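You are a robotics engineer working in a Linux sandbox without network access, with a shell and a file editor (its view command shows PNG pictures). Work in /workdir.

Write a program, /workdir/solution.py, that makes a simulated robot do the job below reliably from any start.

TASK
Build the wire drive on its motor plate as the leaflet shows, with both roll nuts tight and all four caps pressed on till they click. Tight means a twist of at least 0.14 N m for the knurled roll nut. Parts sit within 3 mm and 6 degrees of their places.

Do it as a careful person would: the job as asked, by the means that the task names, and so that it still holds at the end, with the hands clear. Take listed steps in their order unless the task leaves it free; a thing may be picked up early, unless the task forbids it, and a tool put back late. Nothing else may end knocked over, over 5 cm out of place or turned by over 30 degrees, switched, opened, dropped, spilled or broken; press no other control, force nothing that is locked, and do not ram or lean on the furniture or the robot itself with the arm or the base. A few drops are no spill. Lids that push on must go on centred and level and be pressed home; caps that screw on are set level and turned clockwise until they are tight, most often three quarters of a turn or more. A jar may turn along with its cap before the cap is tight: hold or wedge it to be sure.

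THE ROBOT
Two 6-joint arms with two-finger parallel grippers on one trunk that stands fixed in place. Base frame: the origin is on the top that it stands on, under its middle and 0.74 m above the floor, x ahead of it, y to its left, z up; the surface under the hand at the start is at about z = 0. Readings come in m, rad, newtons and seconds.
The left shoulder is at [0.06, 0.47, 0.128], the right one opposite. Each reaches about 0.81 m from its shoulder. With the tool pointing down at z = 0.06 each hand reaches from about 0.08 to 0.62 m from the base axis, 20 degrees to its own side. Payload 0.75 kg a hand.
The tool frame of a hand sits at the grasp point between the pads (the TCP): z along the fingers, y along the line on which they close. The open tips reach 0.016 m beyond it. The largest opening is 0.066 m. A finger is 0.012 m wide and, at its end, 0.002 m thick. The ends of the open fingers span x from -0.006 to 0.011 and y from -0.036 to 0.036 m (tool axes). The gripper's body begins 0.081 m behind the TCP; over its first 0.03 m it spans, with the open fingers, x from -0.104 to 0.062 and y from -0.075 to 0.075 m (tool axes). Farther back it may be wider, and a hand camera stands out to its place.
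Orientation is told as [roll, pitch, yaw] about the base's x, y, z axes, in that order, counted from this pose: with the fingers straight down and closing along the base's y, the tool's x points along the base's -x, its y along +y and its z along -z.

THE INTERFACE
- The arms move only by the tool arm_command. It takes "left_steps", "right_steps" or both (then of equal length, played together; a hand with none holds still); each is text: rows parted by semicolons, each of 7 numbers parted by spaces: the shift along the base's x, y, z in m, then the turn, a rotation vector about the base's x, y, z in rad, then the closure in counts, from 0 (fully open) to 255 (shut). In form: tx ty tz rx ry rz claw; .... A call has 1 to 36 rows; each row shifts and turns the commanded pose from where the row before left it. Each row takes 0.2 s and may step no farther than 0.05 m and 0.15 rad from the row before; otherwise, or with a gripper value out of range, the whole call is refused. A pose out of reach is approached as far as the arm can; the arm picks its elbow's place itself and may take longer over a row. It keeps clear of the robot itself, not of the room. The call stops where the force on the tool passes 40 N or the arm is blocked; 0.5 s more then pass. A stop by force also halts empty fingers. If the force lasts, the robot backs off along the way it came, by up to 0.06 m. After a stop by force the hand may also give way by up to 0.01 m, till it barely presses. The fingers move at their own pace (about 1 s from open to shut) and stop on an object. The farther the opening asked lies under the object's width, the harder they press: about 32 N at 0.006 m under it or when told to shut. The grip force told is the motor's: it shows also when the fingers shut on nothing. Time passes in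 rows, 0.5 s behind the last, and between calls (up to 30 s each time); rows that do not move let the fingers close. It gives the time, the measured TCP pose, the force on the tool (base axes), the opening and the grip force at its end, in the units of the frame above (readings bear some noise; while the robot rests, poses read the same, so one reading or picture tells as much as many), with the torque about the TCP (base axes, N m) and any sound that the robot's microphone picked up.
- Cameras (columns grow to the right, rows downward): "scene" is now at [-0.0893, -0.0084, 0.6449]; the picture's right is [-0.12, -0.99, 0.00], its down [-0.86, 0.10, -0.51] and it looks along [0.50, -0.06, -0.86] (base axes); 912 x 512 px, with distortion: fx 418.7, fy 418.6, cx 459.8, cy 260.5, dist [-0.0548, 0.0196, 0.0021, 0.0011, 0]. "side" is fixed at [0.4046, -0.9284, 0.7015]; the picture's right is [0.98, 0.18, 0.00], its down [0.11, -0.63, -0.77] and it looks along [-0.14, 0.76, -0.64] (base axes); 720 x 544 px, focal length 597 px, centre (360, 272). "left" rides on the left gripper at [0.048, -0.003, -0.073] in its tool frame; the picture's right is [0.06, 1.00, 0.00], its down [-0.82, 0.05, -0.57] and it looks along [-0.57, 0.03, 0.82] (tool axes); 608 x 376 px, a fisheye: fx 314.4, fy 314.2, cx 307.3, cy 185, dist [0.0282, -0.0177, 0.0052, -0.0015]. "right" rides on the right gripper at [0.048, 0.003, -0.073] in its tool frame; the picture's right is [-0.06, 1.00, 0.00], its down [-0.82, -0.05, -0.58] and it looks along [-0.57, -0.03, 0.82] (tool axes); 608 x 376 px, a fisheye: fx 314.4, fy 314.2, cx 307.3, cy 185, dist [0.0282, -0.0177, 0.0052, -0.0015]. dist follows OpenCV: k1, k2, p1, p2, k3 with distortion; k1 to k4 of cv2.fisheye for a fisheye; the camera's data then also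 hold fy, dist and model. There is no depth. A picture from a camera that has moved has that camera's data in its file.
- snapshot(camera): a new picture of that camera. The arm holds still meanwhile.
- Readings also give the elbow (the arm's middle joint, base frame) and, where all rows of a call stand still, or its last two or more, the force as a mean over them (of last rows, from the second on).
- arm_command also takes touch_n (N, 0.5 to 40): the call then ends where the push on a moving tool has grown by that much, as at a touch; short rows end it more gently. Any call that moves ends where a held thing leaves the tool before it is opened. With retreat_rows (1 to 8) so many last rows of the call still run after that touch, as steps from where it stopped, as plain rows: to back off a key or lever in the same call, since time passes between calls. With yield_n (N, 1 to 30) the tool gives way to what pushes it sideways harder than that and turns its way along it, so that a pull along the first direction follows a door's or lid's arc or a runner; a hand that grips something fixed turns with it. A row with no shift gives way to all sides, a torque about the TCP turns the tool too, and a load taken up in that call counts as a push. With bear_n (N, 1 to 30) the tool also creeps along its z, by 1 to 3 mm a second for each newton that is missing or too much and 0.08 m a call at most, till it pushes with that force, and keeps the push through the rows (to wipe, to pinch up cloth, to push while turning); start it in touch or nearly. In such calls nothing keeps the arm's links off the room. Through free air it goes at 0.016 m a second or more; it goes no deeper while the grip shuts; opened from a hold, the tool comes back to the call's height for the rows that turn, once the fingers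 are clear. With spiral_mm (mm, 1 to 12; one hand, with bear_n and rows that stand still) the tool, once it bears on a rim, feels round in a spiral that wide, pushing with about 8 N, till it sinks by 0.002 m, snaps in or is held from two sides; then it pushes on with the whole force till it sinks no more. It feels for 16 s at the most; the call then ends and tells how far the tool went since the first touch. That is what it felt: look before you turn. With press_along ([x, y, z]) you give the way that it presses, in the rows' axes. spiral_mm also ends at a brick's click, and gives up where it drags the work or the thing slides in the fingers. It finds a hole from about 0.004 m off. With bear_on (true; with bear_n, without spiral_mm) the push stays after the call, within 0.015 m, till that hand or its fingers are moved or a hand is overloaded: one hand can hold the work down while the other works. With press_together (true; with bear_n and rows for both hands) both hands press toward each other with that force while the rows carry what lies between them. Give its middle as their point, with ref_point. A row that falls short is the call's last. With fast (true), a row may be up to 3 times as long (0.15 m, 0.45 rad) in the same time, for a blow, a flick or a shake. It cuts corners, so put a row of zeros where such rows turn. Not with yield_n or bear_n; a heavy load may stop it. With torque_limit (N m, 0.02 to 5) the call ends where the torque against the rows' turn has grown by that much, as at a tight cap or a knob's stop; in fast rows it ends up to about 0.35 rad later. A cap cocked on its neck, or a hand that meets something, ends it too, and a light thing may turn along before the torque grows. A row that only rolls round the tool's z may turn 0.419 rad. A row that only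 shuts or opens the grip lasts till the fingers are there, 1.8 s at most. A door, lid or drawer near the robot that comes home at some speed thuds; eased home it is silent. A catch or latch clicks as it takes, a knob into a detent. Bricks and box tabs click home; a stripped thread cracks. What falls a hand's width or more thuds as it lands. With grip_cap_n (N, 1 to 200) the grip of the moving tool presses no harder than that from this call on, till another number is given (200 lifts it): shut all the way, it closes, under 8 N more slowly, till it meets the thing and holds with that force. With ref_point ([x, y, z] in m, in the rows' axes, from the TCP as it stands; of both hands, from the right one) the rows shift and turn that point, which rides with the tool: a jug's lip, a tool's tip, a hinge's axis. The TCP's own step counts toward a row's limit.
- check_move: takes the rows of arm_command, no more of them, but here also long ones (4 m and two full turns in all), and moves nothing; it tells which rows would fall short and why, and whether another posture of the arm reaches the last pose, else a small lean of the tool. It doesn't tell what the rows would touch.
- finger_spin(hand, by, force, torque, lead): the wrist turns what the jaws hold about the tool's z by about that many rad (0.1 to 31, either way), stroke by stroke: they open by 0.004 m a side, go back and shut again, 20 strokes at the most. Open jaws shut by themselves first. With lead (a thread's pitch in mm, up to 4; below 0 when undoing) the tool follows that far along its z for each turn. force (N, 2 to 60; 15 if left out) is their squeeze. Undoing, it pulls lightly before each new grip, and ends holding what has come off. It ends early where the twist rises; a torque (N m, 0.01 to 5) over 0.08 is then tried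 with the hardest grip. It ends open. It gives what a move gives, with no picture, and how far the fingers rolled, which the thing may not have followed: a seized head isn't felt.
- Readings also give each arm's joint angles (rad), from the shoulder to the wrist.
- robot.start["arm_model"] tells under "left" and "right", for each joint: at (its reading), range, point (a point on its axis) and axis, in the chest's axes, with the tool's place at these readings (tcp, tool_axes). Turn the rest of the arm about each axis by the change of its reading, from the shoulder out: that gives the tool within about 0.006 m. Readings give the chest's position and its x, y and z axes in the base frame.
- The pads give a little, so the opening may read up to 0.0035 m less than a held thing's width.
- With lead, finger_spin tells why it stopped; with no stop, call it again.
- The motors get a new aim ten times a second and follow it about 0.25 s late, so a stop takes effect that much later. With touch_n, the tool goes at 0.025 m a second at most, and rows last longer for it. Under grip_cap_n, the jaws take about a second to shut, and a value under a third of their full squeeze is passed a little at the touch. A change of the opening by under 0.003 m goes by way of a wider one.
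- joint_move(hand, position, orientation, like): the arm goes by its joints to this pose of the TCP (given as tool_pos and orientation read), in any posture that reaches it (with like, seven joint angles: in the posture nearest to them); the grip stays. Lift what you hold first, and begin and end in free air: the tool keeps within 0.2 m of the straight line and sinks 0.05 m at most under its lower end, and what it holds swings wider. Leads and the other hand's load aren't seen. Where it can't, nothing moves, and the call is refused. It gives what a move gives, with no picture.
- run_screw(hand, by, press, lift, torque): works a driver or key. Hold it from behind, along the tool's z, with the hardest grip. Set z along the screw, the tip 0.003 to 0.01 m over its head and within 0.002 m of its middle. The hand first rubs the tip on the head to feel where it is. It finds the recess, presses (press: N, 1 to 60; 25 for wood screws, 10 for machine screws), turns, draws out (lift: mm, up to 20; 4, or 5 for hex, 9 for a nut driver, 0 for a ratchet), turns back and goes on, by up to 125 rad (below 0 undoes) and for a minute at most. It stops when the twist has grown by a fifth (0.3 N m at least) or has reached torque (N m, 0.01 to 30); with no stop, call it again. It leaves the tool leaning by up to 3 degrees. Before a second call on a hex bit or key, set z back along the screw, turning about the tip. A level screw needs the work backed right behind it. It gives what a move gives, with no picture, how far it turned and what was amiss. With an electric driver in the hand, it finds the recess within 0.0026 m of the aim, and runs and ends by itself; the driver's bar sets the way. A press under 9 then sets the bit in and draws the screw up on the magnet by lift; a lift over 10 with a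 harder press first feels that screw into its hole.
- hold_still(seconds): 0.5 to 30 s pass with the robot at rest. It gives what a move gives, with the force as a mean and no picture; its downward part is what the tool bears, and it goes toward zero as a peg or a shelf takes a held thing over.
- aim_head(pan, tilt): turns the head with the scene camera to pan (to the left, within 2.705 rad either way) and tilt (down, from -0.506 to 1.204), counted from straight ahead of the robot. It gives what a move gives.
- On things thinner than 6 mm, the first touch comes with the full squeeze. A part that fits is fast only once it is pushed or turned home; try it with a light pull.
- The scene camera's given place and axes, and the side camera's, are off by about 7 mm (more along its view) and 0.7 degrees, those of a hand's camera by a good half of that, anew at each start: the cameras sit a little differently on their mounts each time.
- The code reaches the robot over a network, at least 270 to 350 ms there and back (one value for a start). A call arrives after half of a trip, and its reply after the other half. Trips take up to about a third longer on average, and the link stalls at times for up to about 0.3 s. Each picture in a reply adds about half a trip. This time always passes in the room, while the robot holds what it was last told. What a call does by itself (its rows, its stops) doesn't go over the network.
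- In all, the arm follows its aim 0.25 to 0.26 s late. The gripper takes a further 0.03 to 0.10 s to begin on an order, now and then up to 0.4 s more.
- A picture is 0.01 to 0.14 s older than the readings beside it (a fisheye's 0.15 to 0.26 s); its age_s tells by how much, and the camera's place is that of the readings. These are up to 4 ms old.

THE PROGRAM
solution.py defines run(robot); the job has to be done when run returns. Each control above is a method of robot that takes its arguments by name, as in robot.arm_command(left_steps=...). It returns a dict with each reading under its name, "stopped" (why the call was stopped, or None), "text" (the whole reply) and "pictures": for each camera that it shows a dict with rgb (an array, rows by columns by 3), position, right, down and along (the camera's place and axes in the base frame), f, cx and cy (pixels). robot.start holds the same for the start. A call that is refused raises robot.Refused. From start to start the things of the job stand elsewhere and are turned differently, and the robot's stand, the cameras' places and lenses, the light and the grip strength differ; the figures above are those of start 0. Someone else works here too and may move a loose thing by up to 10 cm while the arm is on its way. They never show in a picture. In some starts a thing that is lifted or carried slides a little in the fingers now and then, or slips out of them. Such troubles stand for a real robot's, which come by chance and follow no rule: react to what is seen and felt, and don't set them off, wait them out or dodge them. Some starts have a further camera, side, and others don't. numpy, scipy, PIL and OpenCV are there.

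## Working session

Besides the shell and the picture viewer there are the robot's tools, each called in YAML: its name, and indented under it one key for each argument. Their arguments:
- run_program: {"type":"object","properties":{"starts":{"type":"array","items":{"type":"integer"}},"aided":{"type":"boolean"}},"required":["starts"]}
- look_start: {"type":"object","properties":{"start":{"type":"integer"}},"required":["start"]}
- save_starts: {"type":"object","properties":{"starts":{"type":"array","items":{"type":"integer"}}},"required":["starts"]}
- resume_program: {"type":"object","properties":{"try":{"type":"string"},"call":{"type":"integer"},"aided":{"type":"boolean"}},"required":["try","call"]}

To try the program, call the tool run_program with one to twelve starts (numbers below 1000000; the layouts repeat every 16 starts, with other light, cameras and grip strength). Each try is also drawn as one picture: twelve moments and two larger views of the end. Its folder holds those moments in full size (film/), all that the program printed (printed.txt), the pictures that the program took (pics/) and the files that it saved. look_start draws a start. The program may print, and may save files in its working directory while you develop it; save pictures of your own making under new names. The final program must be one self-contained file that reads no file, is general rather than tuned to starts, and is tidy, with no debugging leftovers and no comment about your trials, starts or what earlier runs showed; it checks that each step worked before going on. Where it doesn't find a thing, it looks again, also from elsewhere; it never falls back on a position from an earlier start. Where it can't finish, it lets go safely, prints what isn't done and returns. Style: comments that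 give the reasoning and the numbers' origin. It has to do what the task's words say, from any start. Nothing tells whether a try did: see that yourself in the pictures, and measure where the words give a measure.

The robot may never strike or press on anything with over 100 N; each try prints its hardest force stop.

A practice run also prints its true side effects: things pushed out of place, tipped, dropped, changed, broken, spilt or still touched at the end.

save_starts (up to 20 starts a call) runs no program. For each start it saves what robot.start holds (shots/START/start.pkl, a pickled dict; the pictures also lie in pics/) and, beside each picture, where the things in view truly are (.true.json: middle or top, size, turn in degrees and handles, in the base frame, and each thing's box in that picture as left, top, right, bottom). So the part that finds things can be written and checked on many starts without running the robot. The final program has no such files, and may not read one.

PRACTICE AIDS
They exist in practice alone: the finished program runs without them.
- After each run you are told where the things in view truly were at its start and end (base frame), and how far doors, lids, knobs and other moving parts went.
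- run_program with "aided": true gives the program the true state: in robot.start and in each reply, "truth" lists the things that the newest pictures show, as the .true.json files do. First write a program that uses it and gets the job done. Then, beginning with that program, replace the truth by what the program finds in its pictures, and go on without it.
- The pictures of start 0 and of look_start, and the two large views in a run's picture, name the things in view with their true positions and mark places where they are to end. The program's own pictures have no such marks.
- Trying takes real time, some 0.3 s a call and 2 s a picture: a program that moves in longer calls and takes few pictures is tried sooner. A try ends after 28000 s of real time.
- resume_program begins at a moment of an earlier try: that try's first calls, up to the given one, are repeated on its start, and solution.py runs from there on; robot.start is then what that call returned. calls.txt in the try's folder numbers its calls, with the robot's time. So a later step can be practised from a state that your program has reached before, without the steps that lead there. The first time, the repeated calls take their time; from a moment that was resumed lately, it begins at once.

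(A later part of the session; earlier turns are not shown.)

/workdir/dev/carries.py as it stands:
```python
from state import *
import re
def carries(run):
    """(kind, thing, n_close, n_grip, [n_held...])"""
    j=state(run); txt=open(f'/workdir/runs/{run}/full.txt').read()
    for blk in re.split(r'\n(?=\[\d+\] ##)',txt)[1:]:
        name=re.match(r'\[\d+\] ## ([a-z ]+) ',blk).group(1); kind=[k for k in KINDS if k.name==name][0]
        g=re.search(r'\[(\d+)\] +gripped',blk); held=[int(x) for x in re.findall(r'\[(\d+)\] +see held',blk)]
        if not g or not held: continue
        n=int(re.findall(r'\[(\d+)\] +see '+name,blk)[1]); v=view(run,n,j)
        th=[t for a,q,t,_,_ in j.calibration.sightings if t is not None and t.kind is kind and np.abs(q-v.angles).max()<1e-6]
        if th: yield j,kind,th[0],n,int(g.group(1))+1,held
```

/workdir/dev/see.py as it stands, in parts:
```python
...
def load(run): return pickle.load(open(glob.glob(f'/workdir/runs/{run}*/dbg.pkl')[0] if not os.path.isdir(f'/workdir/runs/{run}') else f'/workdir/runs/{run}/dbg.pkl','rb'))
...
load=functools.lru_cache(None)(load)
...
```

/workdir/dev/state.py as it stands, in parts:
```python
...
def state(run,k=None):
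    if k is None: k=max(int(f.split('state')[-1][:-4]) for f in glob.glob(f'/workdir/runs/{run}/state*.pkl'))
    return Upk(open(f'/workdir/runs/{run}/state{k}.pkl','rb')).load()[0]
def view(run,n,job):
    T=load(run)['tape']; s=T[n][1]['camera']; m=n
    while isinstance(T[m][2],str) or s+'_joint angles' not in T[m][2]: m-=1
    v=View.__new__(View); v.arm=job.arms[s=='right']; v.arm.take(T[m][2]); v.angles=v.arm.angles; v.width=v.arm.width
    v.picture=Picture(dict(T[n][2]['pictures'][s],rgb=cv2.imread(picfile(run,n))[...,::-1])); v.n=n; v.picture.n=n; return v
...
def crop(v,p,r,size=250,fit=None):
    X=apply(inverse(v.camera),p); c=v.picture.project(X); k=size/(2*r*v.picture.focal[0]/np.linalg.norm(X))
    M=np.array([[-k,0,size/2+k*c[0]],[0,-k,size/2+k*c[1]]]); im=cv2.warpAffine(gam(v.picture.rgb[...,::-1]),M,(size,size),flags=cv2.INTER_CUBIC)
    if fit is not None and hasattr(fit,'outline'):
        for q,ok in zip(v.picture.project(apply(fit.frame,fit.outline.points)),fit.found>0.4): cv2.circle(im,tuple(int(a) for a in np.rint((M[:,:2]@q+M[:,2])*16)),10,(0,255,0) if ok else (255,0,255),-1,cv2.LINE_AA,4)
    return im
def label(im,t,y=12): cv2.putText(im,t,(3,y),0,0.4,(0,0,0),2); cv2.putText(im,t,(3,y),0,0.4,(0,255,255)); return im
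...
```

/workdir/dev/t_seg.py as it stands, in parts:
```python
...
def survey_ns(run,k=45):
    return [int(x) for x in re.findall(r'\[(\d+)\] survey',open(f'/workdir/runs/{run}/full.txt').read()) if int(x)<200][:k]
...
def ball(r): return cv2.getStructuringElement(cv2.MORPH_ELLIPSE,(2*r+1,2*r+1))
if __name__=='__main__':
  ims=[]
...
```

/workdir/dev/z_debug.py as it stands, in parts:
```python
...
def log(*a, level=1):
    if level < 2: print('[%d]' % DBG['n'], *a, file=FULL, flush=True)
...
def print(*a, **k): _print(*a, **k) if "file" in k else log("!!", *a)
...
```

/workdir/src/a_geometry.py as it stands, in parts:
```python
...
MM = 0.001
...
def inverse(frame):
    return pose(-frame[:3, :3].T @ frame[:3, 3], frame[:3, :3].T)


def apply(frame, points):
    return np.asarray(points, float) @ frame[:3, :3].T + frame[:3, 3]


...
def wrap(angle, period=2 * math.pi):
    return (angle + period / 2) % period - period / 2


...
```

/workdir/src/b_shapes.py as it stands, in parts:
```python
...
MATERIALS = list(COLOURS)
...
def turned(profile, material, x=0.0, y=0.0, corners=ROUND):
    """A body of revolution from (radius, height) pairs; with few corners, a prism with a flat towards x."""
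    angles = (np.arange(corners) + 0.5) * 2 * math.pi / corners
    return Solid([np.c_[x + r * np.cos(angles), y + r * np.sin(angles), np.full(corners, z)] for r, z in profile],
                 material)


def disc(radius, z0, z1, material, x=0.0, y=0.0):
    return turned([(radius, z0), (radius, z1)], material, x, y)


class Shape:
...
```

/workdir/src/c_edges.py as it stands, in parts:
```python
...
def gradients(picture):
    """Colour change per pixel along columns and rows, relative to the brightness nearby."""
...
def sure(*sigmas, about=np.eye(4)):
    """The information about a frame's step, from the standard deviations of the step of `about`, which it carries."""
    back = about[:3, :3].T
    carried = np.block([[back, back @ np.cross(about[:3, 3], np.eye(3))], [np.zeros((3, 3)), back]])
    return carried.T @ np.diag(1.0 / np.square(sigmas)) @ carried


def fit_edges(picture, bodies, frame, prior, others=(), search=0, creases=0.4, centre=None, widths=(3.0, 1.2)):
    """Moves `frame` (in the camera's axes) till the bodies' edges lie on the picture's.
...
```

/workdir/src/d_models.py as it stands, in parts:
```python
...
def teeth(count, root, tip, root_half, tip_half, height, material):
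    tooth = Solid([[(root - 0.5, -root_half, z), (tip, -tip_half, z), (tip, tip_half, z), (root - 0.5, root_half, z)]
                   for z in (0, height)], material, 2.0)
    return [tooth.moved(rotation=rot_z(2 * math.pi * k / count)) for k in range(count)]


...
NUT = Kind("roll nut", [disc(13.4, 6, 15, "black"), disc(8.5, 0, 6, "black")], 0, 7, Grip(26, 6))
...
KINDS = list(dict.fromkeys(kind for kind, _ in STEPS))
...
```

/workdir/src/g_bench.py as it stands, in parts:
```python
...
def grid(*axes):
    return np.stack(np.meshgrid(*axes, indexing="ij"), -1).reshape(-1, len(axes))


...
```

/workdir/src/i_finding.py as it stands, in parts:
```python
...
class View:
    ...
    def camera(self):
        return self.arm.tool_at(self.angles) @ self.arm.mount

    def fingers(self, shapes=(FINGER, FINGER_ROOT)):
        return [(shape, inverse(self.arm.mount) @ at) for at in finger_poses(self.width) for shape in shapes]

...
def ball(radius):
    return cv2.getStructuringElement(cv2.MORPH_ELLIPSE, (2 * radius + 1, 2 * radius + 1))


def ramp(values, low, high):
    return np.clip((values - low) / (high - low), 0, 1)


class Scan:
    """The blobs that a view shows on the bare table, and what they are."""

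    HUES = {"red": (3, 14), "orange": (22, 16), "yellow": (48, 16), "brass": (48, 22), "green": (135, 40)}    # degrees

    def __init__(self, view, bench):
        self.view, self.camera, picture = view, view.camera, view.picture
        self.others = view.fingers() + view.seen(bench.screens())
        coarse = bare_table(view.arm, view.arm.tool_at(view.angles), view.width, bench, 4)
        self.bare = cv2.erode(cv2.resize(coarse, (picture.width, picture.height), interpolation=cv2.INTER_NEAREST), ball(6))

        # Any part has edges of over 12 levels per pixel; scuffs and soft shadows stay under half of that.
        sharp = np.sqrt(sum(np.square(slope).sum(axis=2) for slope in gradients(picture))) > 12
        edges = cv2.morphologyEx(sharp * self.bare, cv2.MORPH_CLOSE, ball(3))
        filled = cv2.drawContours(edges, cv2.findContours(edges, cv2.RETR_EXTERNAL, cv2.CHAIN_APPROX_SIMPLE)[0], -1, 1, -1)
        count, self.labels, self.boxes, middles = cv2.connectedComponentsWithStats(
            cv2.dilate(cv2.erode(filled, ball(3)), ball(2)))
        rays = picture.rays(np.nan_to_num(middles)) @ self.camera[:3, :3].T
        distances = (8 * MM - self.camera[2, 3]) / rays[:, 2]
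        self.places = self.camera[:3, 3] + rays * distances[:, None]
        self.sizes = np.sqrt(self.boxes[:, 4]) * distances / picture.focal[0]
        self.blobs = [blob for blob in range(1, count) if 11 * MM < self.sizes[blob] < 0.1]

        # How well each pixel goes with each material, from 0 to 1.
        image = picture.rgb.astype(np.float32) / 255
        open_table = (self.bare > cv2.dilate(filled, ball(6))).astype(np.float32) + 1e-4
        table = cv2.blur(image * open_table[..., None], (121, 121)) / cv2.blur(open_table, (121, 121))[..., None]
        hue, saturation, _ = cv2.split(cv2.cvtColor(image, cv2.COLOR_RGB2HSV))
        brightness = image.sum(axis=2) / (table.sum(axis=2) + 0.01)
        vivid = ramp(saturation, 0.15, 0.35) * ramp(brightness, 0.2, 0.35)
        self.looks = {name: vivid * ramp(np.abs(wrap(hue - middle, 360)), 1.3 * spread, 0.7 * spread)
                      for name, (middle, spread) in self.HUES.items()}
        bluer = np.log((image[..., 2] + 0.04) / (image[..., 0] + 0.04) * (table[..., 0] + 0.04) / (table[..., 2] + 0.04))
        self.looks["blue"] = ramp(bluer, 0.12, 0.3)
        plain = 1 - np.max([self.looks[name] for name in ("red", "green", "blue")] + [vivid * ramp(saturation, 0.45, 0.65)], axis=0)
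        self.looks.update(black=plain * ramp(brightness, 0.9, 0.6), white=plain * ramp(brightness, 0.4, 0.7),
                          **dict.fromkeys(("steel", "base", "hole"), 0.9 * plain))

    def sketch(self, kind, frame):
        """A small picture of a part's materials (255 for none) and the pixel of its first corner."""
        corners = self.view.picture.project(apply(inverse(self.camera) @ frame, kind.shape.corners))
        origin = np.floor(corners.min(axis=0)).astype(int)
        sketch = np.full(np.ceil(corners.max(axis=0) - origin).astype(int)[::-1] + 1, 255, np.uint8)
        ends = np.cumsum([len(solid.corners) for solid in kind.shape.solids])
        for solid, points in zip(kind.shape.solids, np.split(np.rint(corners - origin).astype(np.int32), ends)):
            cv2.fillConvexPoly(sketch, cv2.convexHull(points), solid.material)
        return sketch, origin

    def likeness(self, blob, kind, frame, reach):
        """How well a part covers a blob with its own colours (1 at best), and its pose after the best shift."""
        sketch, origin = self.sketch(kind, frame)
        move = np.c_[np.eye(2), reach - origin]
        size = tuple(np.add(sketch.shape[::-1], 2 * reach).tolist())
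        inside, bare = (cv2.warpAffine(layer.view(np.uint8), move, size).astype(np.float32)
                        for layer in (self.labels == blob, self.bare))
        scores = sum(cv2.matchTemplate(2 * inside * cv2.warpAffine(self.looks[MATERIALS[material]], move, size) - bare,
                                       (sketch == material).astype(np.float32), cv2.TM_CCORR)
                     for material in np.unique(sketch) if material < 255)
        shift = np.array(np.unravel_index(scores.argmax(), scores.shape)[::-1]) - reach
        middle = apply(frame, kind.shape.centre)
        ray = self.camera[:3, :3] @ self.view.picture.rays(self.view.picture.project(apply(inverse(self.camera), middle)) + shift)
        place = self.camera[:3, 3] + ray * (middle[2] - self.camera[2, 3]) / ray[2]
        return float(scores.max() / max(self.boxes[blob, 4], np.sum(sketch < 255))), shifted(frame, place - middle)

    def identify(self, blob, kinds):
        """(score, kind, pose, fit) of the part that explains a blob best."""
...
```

View /workdir/tmp/a.png

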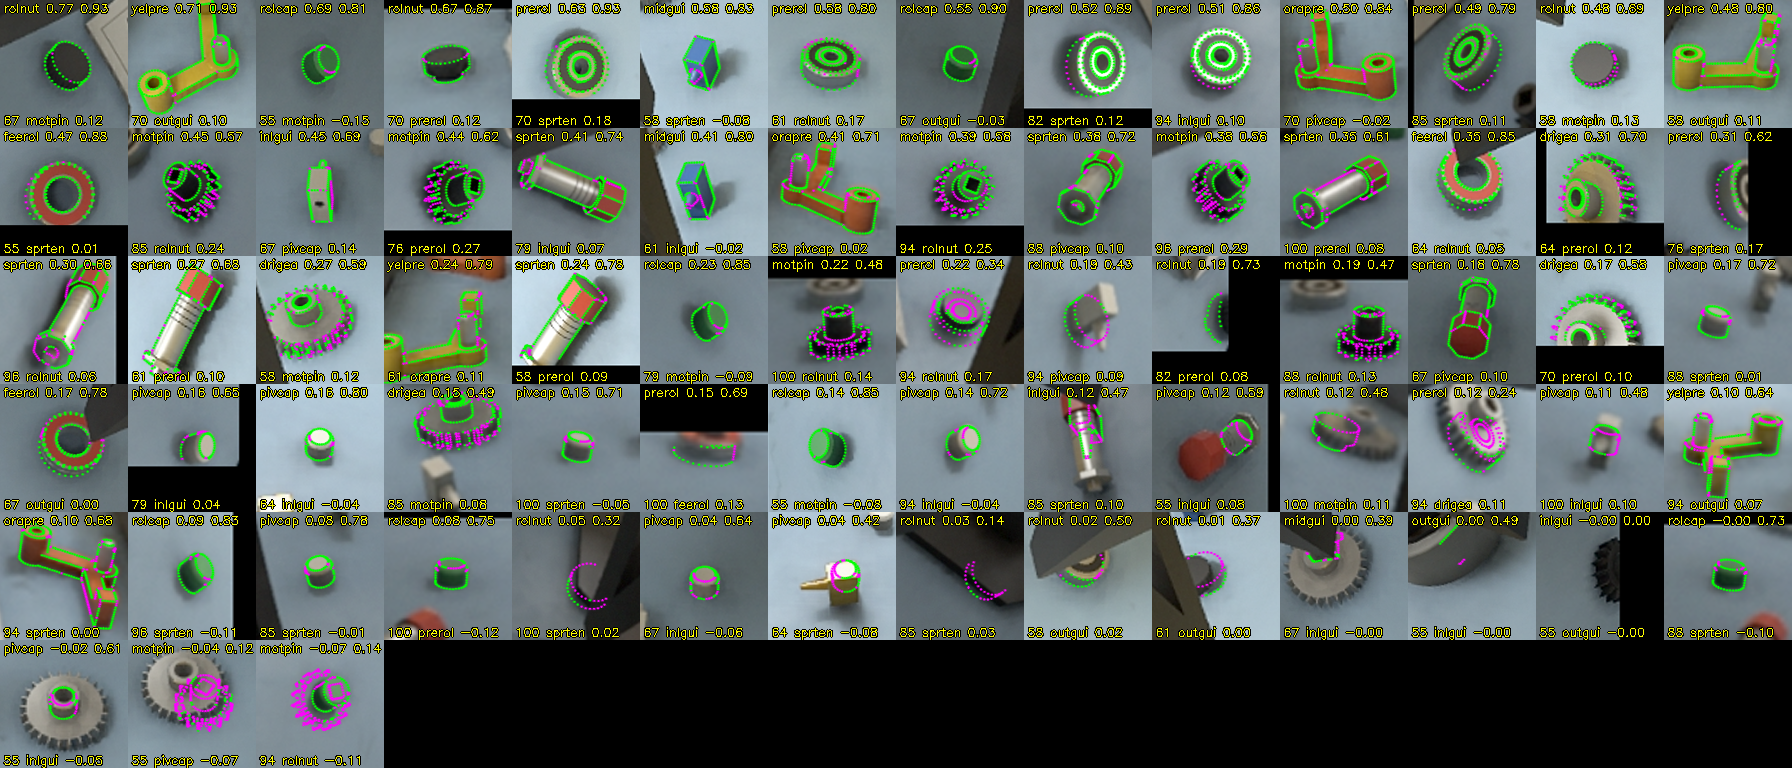

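```bash
cd /workdir; python3 - <<'E'
p='src/i_finding.py'; s=open(p).read()
a=s.index("        # Any part has edges of over"); b=s.index("    def sketch(")
s=s[:a]+'''        # Any part has edges of over 12 levels per pixel; scuffs and soft shadows stay under half of that.
        sharp = (np.sqrt(sum(np.square(slope).sum(axis=2) for slope in gradients(picture))) > 12).view(np.uint8)
        image = cv2.GaussianBlur(picture.rgb.astype(np.float32) / 255, (0, 0), 0.7)
        open_table = (self.bare > cv2.dilate(sharp, ball(12))).astype(np.float32) + 1e-4
        table = cv2.blur(image * open_table[..., None], (121, 121)) / cv2.blur(open_table, (121, 121))[..., None]
        relative = np.log((image + 0.04) / (table + 0.04))
        brightness, bluer = np.exp(relative.mean(axis=2)), relative[..., 2] - relative[..., 0]
        # Bare steel may be as bright as the table, but it is less blue. So are deep shadows, which must not count.
        tinted = np.abs(bluer) > 0.15 + 0.3 * np.maximum(1 - brightness, 0)
        marks = cv2.morphologyEx((sharp | tinted) * self.bare, cv2.MORPH_CLOSE, ball(3))
        filled = cv2.drawContours(marks, cv2.findContours(marks, cv2.RETR_EXTERNAL, cv2.CHAIN_APPROX_SIMPLE)[0], -1, 1, -1)
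        count, self.labels, self.boxes, middles = cv2.connectedComponentsWithStats(
            cv2.dilate(cv2.erode(filled, ball(3)), ball(2)))
        rays = picture.rays(np.nan_to_num(middles)) @ self.camera[:3, :3].T
        distances = (8 * MM - self.camera[2, 3]) / rays[:, 2]
        self.places = self.camera[:3, 3] + rays * distances[:, None]
        self.sizes = np.sqrt(self.boxes[:, 4]) * distances / picture.focal[0]
        self.blobs = [blob for blob in range(1, count) if 11 * MM < self.sizes[blob] < 0.1]
        self.cut = set(np.unique(self.labels[cv2.erode(self.bare, ball(3), borderValue=0) == 0]))

        # How well each pixel goes with each material, from 0 to 1.
        hue, saturation, _ = cv2.split(cv2.cvtColor(image, cv2.COLOR_RGB2HSV))
        self.looks = {name: ramp(saturation, least / 2, least) * ramp(np.abs(wrap(hue - middle, 360)), 1.3 * spread, 0.7 * spread)
                      for name, (middle, spread, least) in self.PAINTS.items()}
        self.looks["blue"] = ramp(bluer, 0.1, 0.25)
        plain = 1 - np.max([self.looks["blue"]] + [self.looks[name] * ramp(saturation, 0.3, 0.6) for name in self.PAINTS], axis=0)
        self.looks.update(black=plain * ramp(brightness, 0.9, 0.6), white=plain * ramp(brightness, 0.3, 0.6),
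                          **dict.fromkeys(("steel", "base", "hole"), plain))

'''+s[b:]
s=s.replace('''    HUES = {"red": (3, 14), "orange": (22, 16), "yellow": (48, 16), "brass": (48, 22), "green": (135, 40)}    # degrees''','''    # Hue and its spread in degrees, and the saturation that is left under the palest light.
    PAINTS = {"red": (3, 15, 0.3), "orange": (22, 16, 0.4), "yellow": (48, 17, 0.4), "brass": (50, 24, 0.25), "green": (135, 35, 0.3)}''')
s=s.replace("2 * inside * cv2.warpAffine(self.looks[MATERIALS[material]], move, size) - bare","inside * (1 + cv2.warpAffine(self.looks[MATERIALS[material]], move, size)) - bare")
open(p,'w').write(s)
E
cd dev; cat > t_id.py <<'E'
from t_seg import *
from j_job import ball
ims=[]; rows=[]; opt=dict(a.split('=') for a in sys.argv[1:] if '=' in a)
short=lambda k:''.join(w[:3] for w in k.name.split())[:6]
for run in [a for a in sys.argv[1:] if '_start' in a]:
  j=state(run,0); j.bench.loose=[]; found=[]
  for n in survey_ns(run):
    v=view(run,n,j); t=time.time(); S=Scan(v,j.bench)
    for b in S.blobs:
        if b in S.cut: continue
        sc,kind,F,fit=S.identify(b,KINDS); nx=[r for r in S.results if r[1] is not kind][0]; d=np.linalg.norm(fit.frame[:3,3])
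        im=crop(v,S.places[b],0.04,128,fit)
        label(im,'%s %.2f %.2f'%(short(kind),sc,fit.score)); label(im,'%d %s %.2f'%(n,short(nx[1]),nx[0]),124); label(im,'%s %.2f'%(run[-1],d),110); ims.append((sc-nx[0],im))
        found.append((sc,kind,F,nx[0],d))
  groups=[]
  for f in sorted(found,key=lambda f:-f[0]):
      g=[g for g in groups if np.linalg.norm(apply(g[0][2],g[0][1].shape.centre)-apply(f[2],f[1].shape.centre))<0.03]
      g[0].append(f) if g else groups.append([f])
  print(run,len(groups),' '.join('%s:%.2f/%d%s'%(short(g[0][1]),g[0][0],len(g),''.join('!%.2f'%f[0] for f in g if f[1] is not g[0][1])) for g in groups))
print(len(ims))
plot.grid([i for _,i in sorted(ims,key=lambda x:x[0])[:42]],14,'/workdir/tmp/%s.png'%opt.get('o','a'))
E
python3 t_id.py 011_start5 011_start1 & python3 t_id.py 011_start3 011_start4 o=b; wait; python3 -c "
import cv2,numpy as np; cv2.imwrite('/workdir/tmp/a.png',np.vstack([cv2.imread('/workdir/tmp/%s.png'%x) for x in 'ab']))"
```

```text
011_start3 18 rolnut:0.85/5 midgui:0.82/5 prerol:0.82/4 rolnut:0.81/4 outgui:0.80/5 rolcap:0.78/6 feerol:0.78/2 inlgui:0.77/2 prerol:0.75/3 feerol:0.71/4 pivcap:0.71/6 yelpre:0.71/4 pivcap:0.70/6 motpin:0.59/2 orapre:0.58/2 sprten:0.58/2 rolcap:0.57/1 sprten:0.50/2
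011_start4 20 prerol:0.79/3 feerol:0.79/3 rolnut:0.75/1 rolnut:0.73/4 feerol:0.71/5 outgui:0.69/6 midgui:0.68/5 pivcap:0.65/7 yelpre:0.65/2 orapre:0.64/1 rolcap:0.64/6!0.06 pivcap:0.63/6 inlgui:0.62/4!0.21 prerol:0.60/3 rolcap:0.59/5 sprten:0.52/3 drigea:0.50/4 motpin:0.49/4 sprten:0.48/3 drigea:0.38/3
143
011_start5 21 rolnut:0.88/5 yelpre:0.77/2 rolcap:0.76/6!0.10 midgui:0.75/5 rolnut:0.75/4 prerol:0.71/4 feerol:0.70/3 orapre:0.66/3 prerol:0.65/2 inlgui:0.65/4 drigea:0.60/3 rolcap:0.60/2 pivcap:0.58/6 feerol:0.56/2 sprten:0.52/5 drigea:0.47/2 pivcap:0.47/2 motpin:0.43/3 outgui:0.42/1 sprten:0.38/1 inlgui:-0.00/1
011_start1 20 prerol:0.86/7 rolnut:0.80/3 rolnut:0.79/5 prerol:0.77/3 rolcap:0.70/5 inlgui:0.68/1 yelpre:0.67/4 feerol:0.66/5 rolcap:0.65/7!-0.01 outgui:0.64/8!0.43 pivcap:0.64/3 midgui:0.60/4 orapre:0.60/3 pivcap:0.55/6 feerol:0.55/4 sprten:0.54/3 sprten:0.51/5 drigea:0.50/5 drigea:0.45/1 motpin:0.45/5
153
```

View /workdir/tmp/a.png

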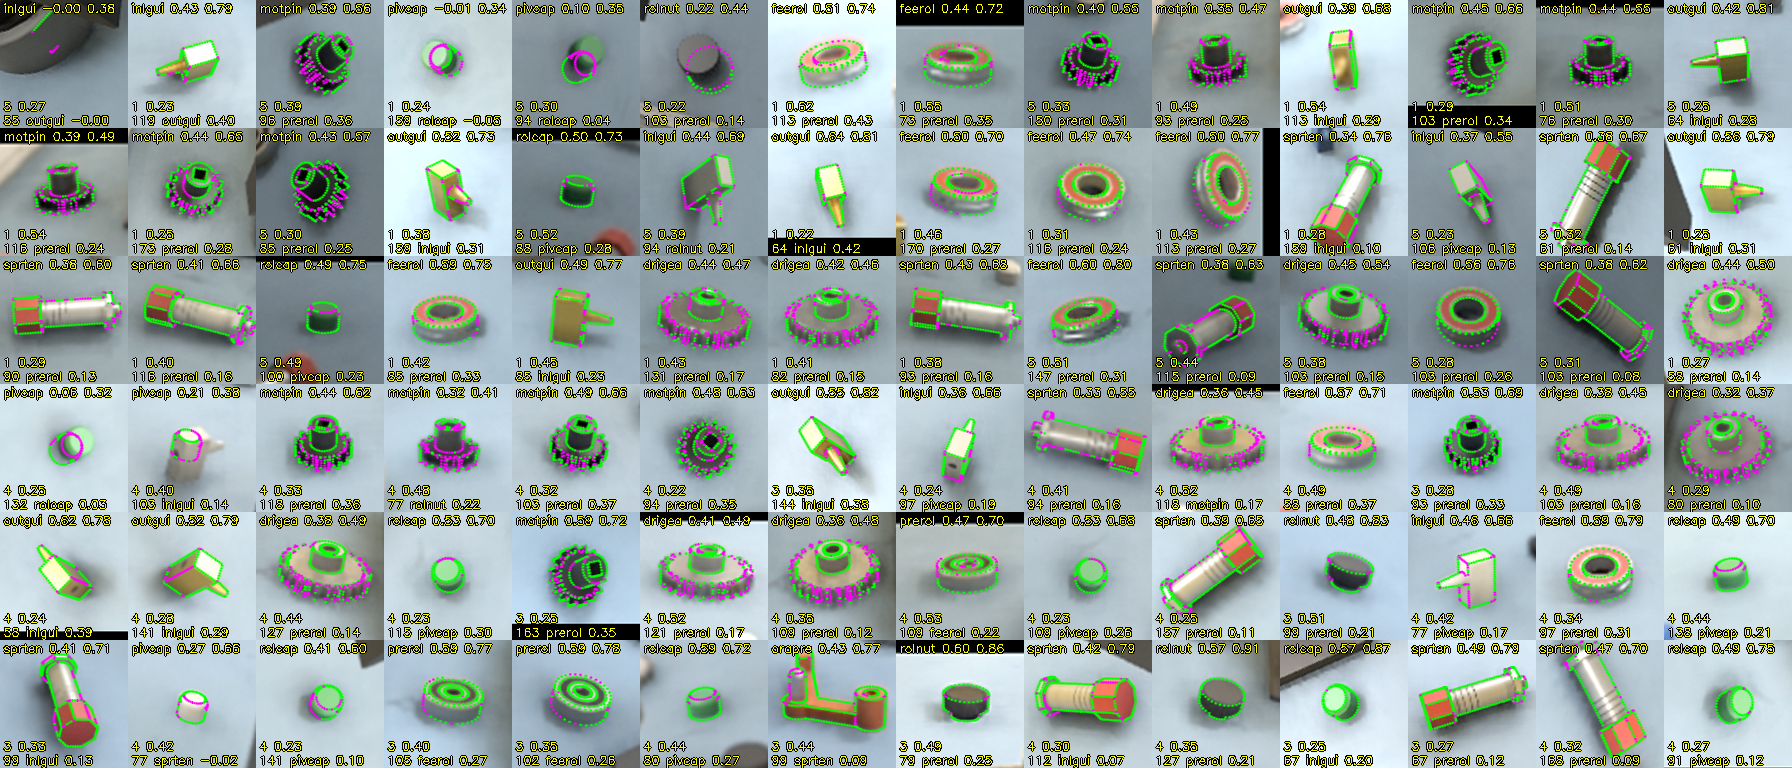

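```bash
cd /workdir/dev; cat > t_nut.py <<'E'
from carries import *
V=[]
for run in ['011_start%d'%s for s in (1,3,4,5)]:
    txt=open(f'/workdir/runs/{run}/full.txt').read()
    for j,kind,th,n,g,held in carries(run):
        if kind is NUT:
            ns=[int(x) for x in re.findall(r'\[(\d+)\] +see roll nut',txt)]
            V+=[(view(run,m,j),th.frame) for m in (ns[ns.index(n)-1],n,g)]
if __name__=='__main__':
    plot.grid([label(crop(v,apply(F,(0,0,.008)),0.022,300),str(v.n)) for v,F in V],6,'/workdir/tmp/a.png')
E
python3 t_nut.py
```

```text
(no output)
```

View /workdir/tmp/a.png

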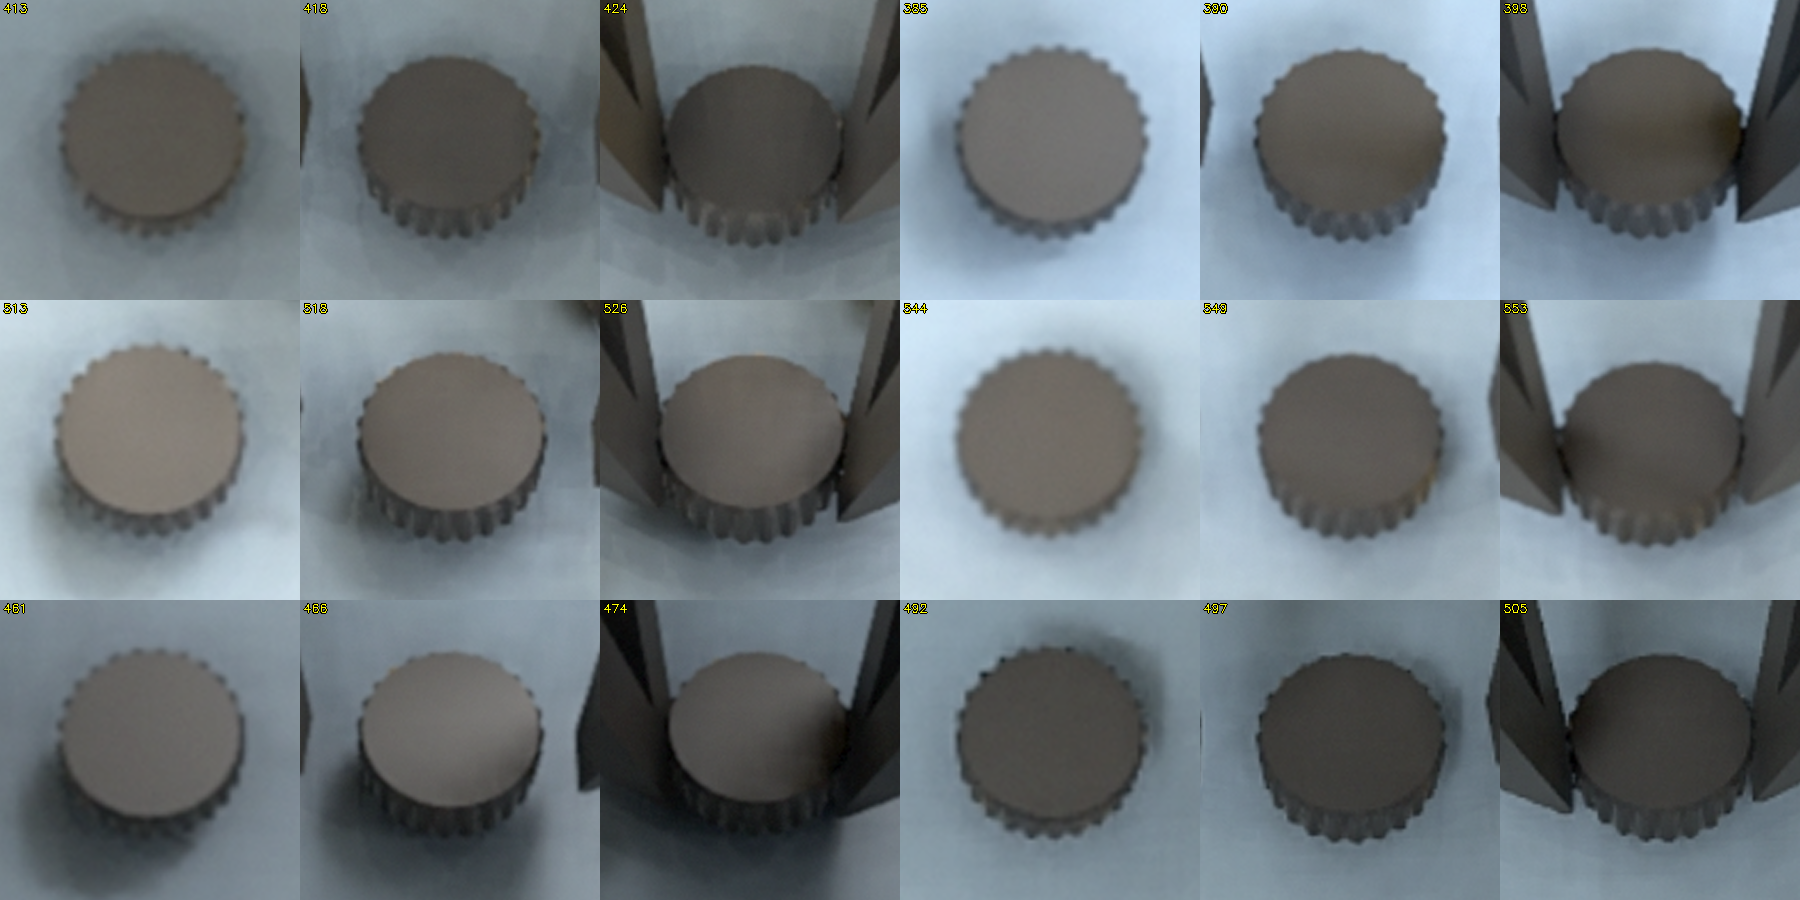

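```bash
cd /workdir/dev; cat > shapefit.py <<'E'
from state import *
def optimise(V,make,p,steps,sig=(.002,.002,.0003,.003,.003,.001),rounds=3):
    def score(p):
        sh=Shape(make(*p)); F=[fit_edges(v.picture,[(sh,np.eye(4))],inverse(v.camera)@f,sure(*sig),v.fingers(),search=4) for v,f in V]
        return np.mean([f.score for f in F]),F
    p=np.array(p,float); best,F=score(p); print('start',round(best,3))
    for r in range(rounds):
        for i,st in enumerate(steps):
            if not st: continue
            for sg in (1,-1):
                moved=False
                while True:
                    q=p.copy(); q[i]+=sg*st/(1+r); s,G=score(q)
                    if s<=best: break
                    p,best,F,moved=q,s,G,True
                if moved: break
        print(p.round(2),round(best,3))
    print(np.round([f.score for f in F],2))
    return p,F
E
cat > t_nut2.py <<'E'
from t_nut import *
from t_seg import survey_ns
from shapefit import optimise
for run in ('011_start3','011_start1'):
  j=state(run,0)
  for n in survey_ns(run)[:22]:
    v=view(run,n,j); S=Scan(v,j.bench)
    for b in S.blobs:
        if b not in S.cut and 0.02<S.sizes[b]<0.032:
            sc,k,F,fit=S.identify(b,[NUT])
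            if sc>0.55 and fit.frame[2,3]<0.35: V.append((v,F))
p,F=optimise(V,lambda r0,z0,r1,z1,b,rn:[turned([(r0,z0),(r0,z1-b),(r1,z1)],'black'),disc(rn,0,z0,'black')],[13.3,5,12.8,15.5,1,9.5],[.2,.5,.2,.5,.4,.5])
plot.grid([label(crop(v,apply(f,(0,0,.008)),0.022,200,fit),'%.2f'%fit.score) for (v,f),fit in zip(V,F)],9,'/workdir/tmp/a.png')
E
python3 t_nut2.py; grep -h -o '"name": "knurled roll nut"[^}]*' /workdir/shots/0/pics/*scene.true.json | head -2; python3 -c "
import json,glob
for t in json.load(open(glob.glob('/workdir/shots/0/pics/*scene.true.json')[0]))['things']: print(t['name'],t.get('size'),t.get('foot_top_z'))" | sort -u
```

```text
start 0.694
[13.3  7.5 12.6 15.5  1.   8.5] 0.749
[13.3   6.75 12.6  15.25  1.    8.75] 0.754
[13.3   6.42 12.6  15.08  1.    8.92] 0.756
[0.75 0.55 0.41 0.83 0.79 0.66 0.75 0.8  0.63 0.83 0.74 0.56 0.63 0.65 0.42 0.83 0.81 0.69 0.92 0.94 0.89 0.87 0.9  0.91 0.84 0.91 0.88]
"name": "knurled roll nut", "centre": [0.404, 0.313, 0.008], "size": [0.027, 0.027, 0.015], "yaw": 161.0, "tilt": 0, "foot_top_z": [0.0, 0.015], "box": [248, 208, 264, 223]
drive gear [0.056, 0.055, 0.022] [0.0, 0.022]
grooved feed roll [0.04, 0.039, 0.012] [0.0, 0.012]
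inlet guide [0.034, 0.012, 0.03] [0.0, 0.03]
knurled roll nut [0.027, 0.027, 0.015] [0.0, 0.015]
middle guide [0.032, 0.012, 0.03] [0.0, 0.03]
motor pinion [0.036, 0.036, 0.024] [0.0, 0.024]
outlet guide [0.034, 0.012, 0.03] [0.0, 0.03]
pivot cap [0.017, 0.017, 0.013] [0.0, 0.013]
pressure arm [0.079, 0.059, 0.029] [0.0, 0.029]
smooth pressure roll [0.037, 0.036, 0.012] [0.0, 0.012]
spring tensioner [0.022, 0.066, 0.022] [0.0, 0.022]
```

View /workdir/tmp/a.png

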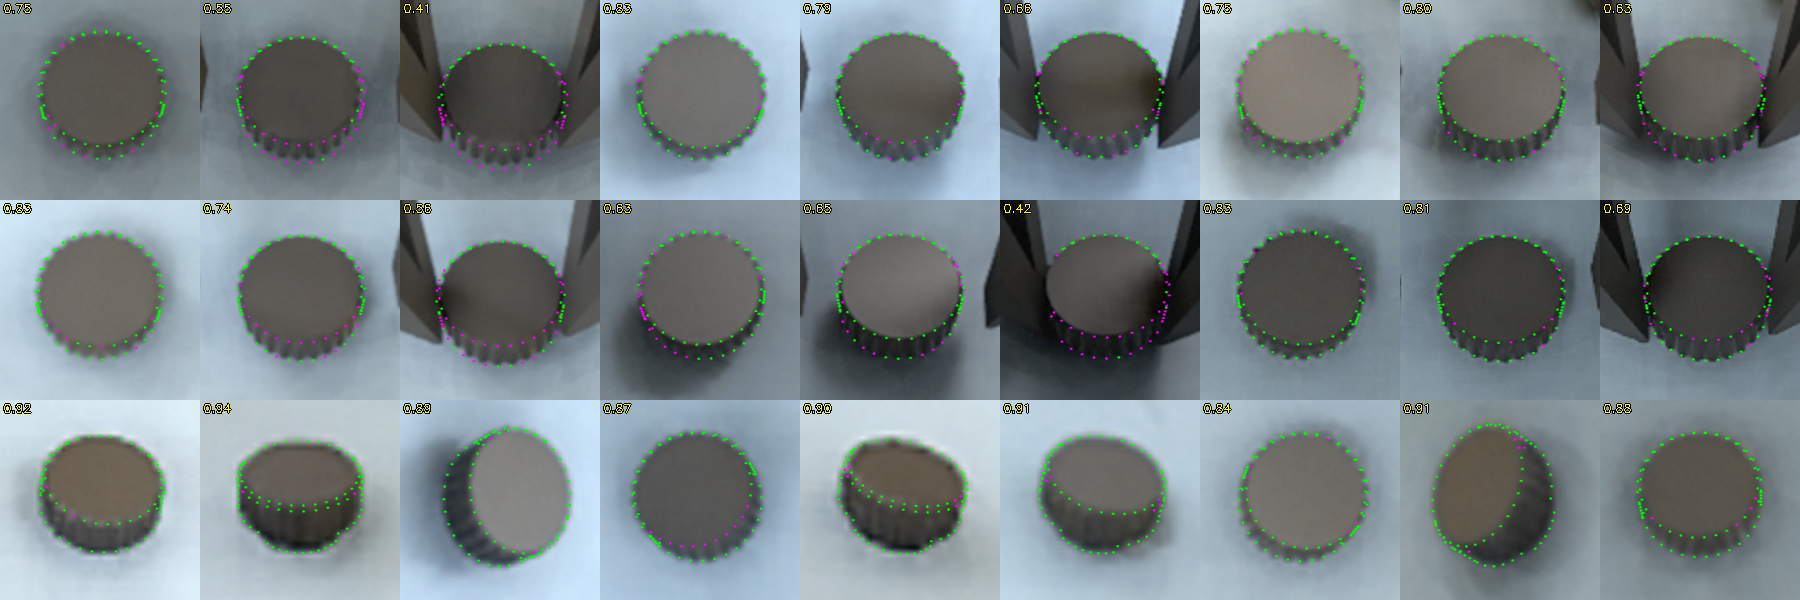

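```bash
cd /workdir/dev; sed -i 's/F=\[fit_edges(v.picture,\[(sh,np.eye(4))\],inverse(v.camera)@f,sure(\*sig),v.fingers(),search=4) for v,f in V\]/F=[max((fit_edges(v.picture,[(sh,np.eye(4))],inverse(v.camera)@f@pose(rotation=rot_z(a)),sure(*sig),v.fingers(),search=4) for a in turns),key=lambda f:f.score) for v,f in V]/; s/rounds=3):/rounds=3,turns=(0,)):/' shapefit.py
cat > t_nut2.py <<'E'
from t_nut import *
from shapefit import optimise
V=V[1::3]+V[2::3]
def make(rc,z0,rt,za,zb,h):
    return [disc(rc,z0,15,'black'),disc(9,0,z0,'black')]+[s.moved((0,0,za)) for s in teeth(24,rc,rt,h,0.3,zb-za,'black')]
p,F=optimise(V,make,[12.7,6,13.6,6.5,14,1.5],[.2,.6,.2,.6,.6,.3],sig=(.002,.002,.0003,.003,.003,.1),rounds=2,turns=(0,.087,-.087))
plot.grid([label(crop(v,apply(f,(0,0,.008)),0.02,300,fit),'%.2f'%fit.score) for (v,f),fit in zip(V,F)],6,'/workdir/tmp/a.png')
E
time python3 t_nut2.py
```

```text
start 0.511
[13.3  7.2 13.2  6.5 14.   1.5] 0.674
[13.3  7.5 13.2  6.5 14.   1.5] 0.675
[0.7  0.8  0.74 0.82 0.62 0.82 0.52 0.63 0.62 0.73 0.43 0.66]
real	0m29.098s
user	0m27.072s
sys	0m0.297s
```

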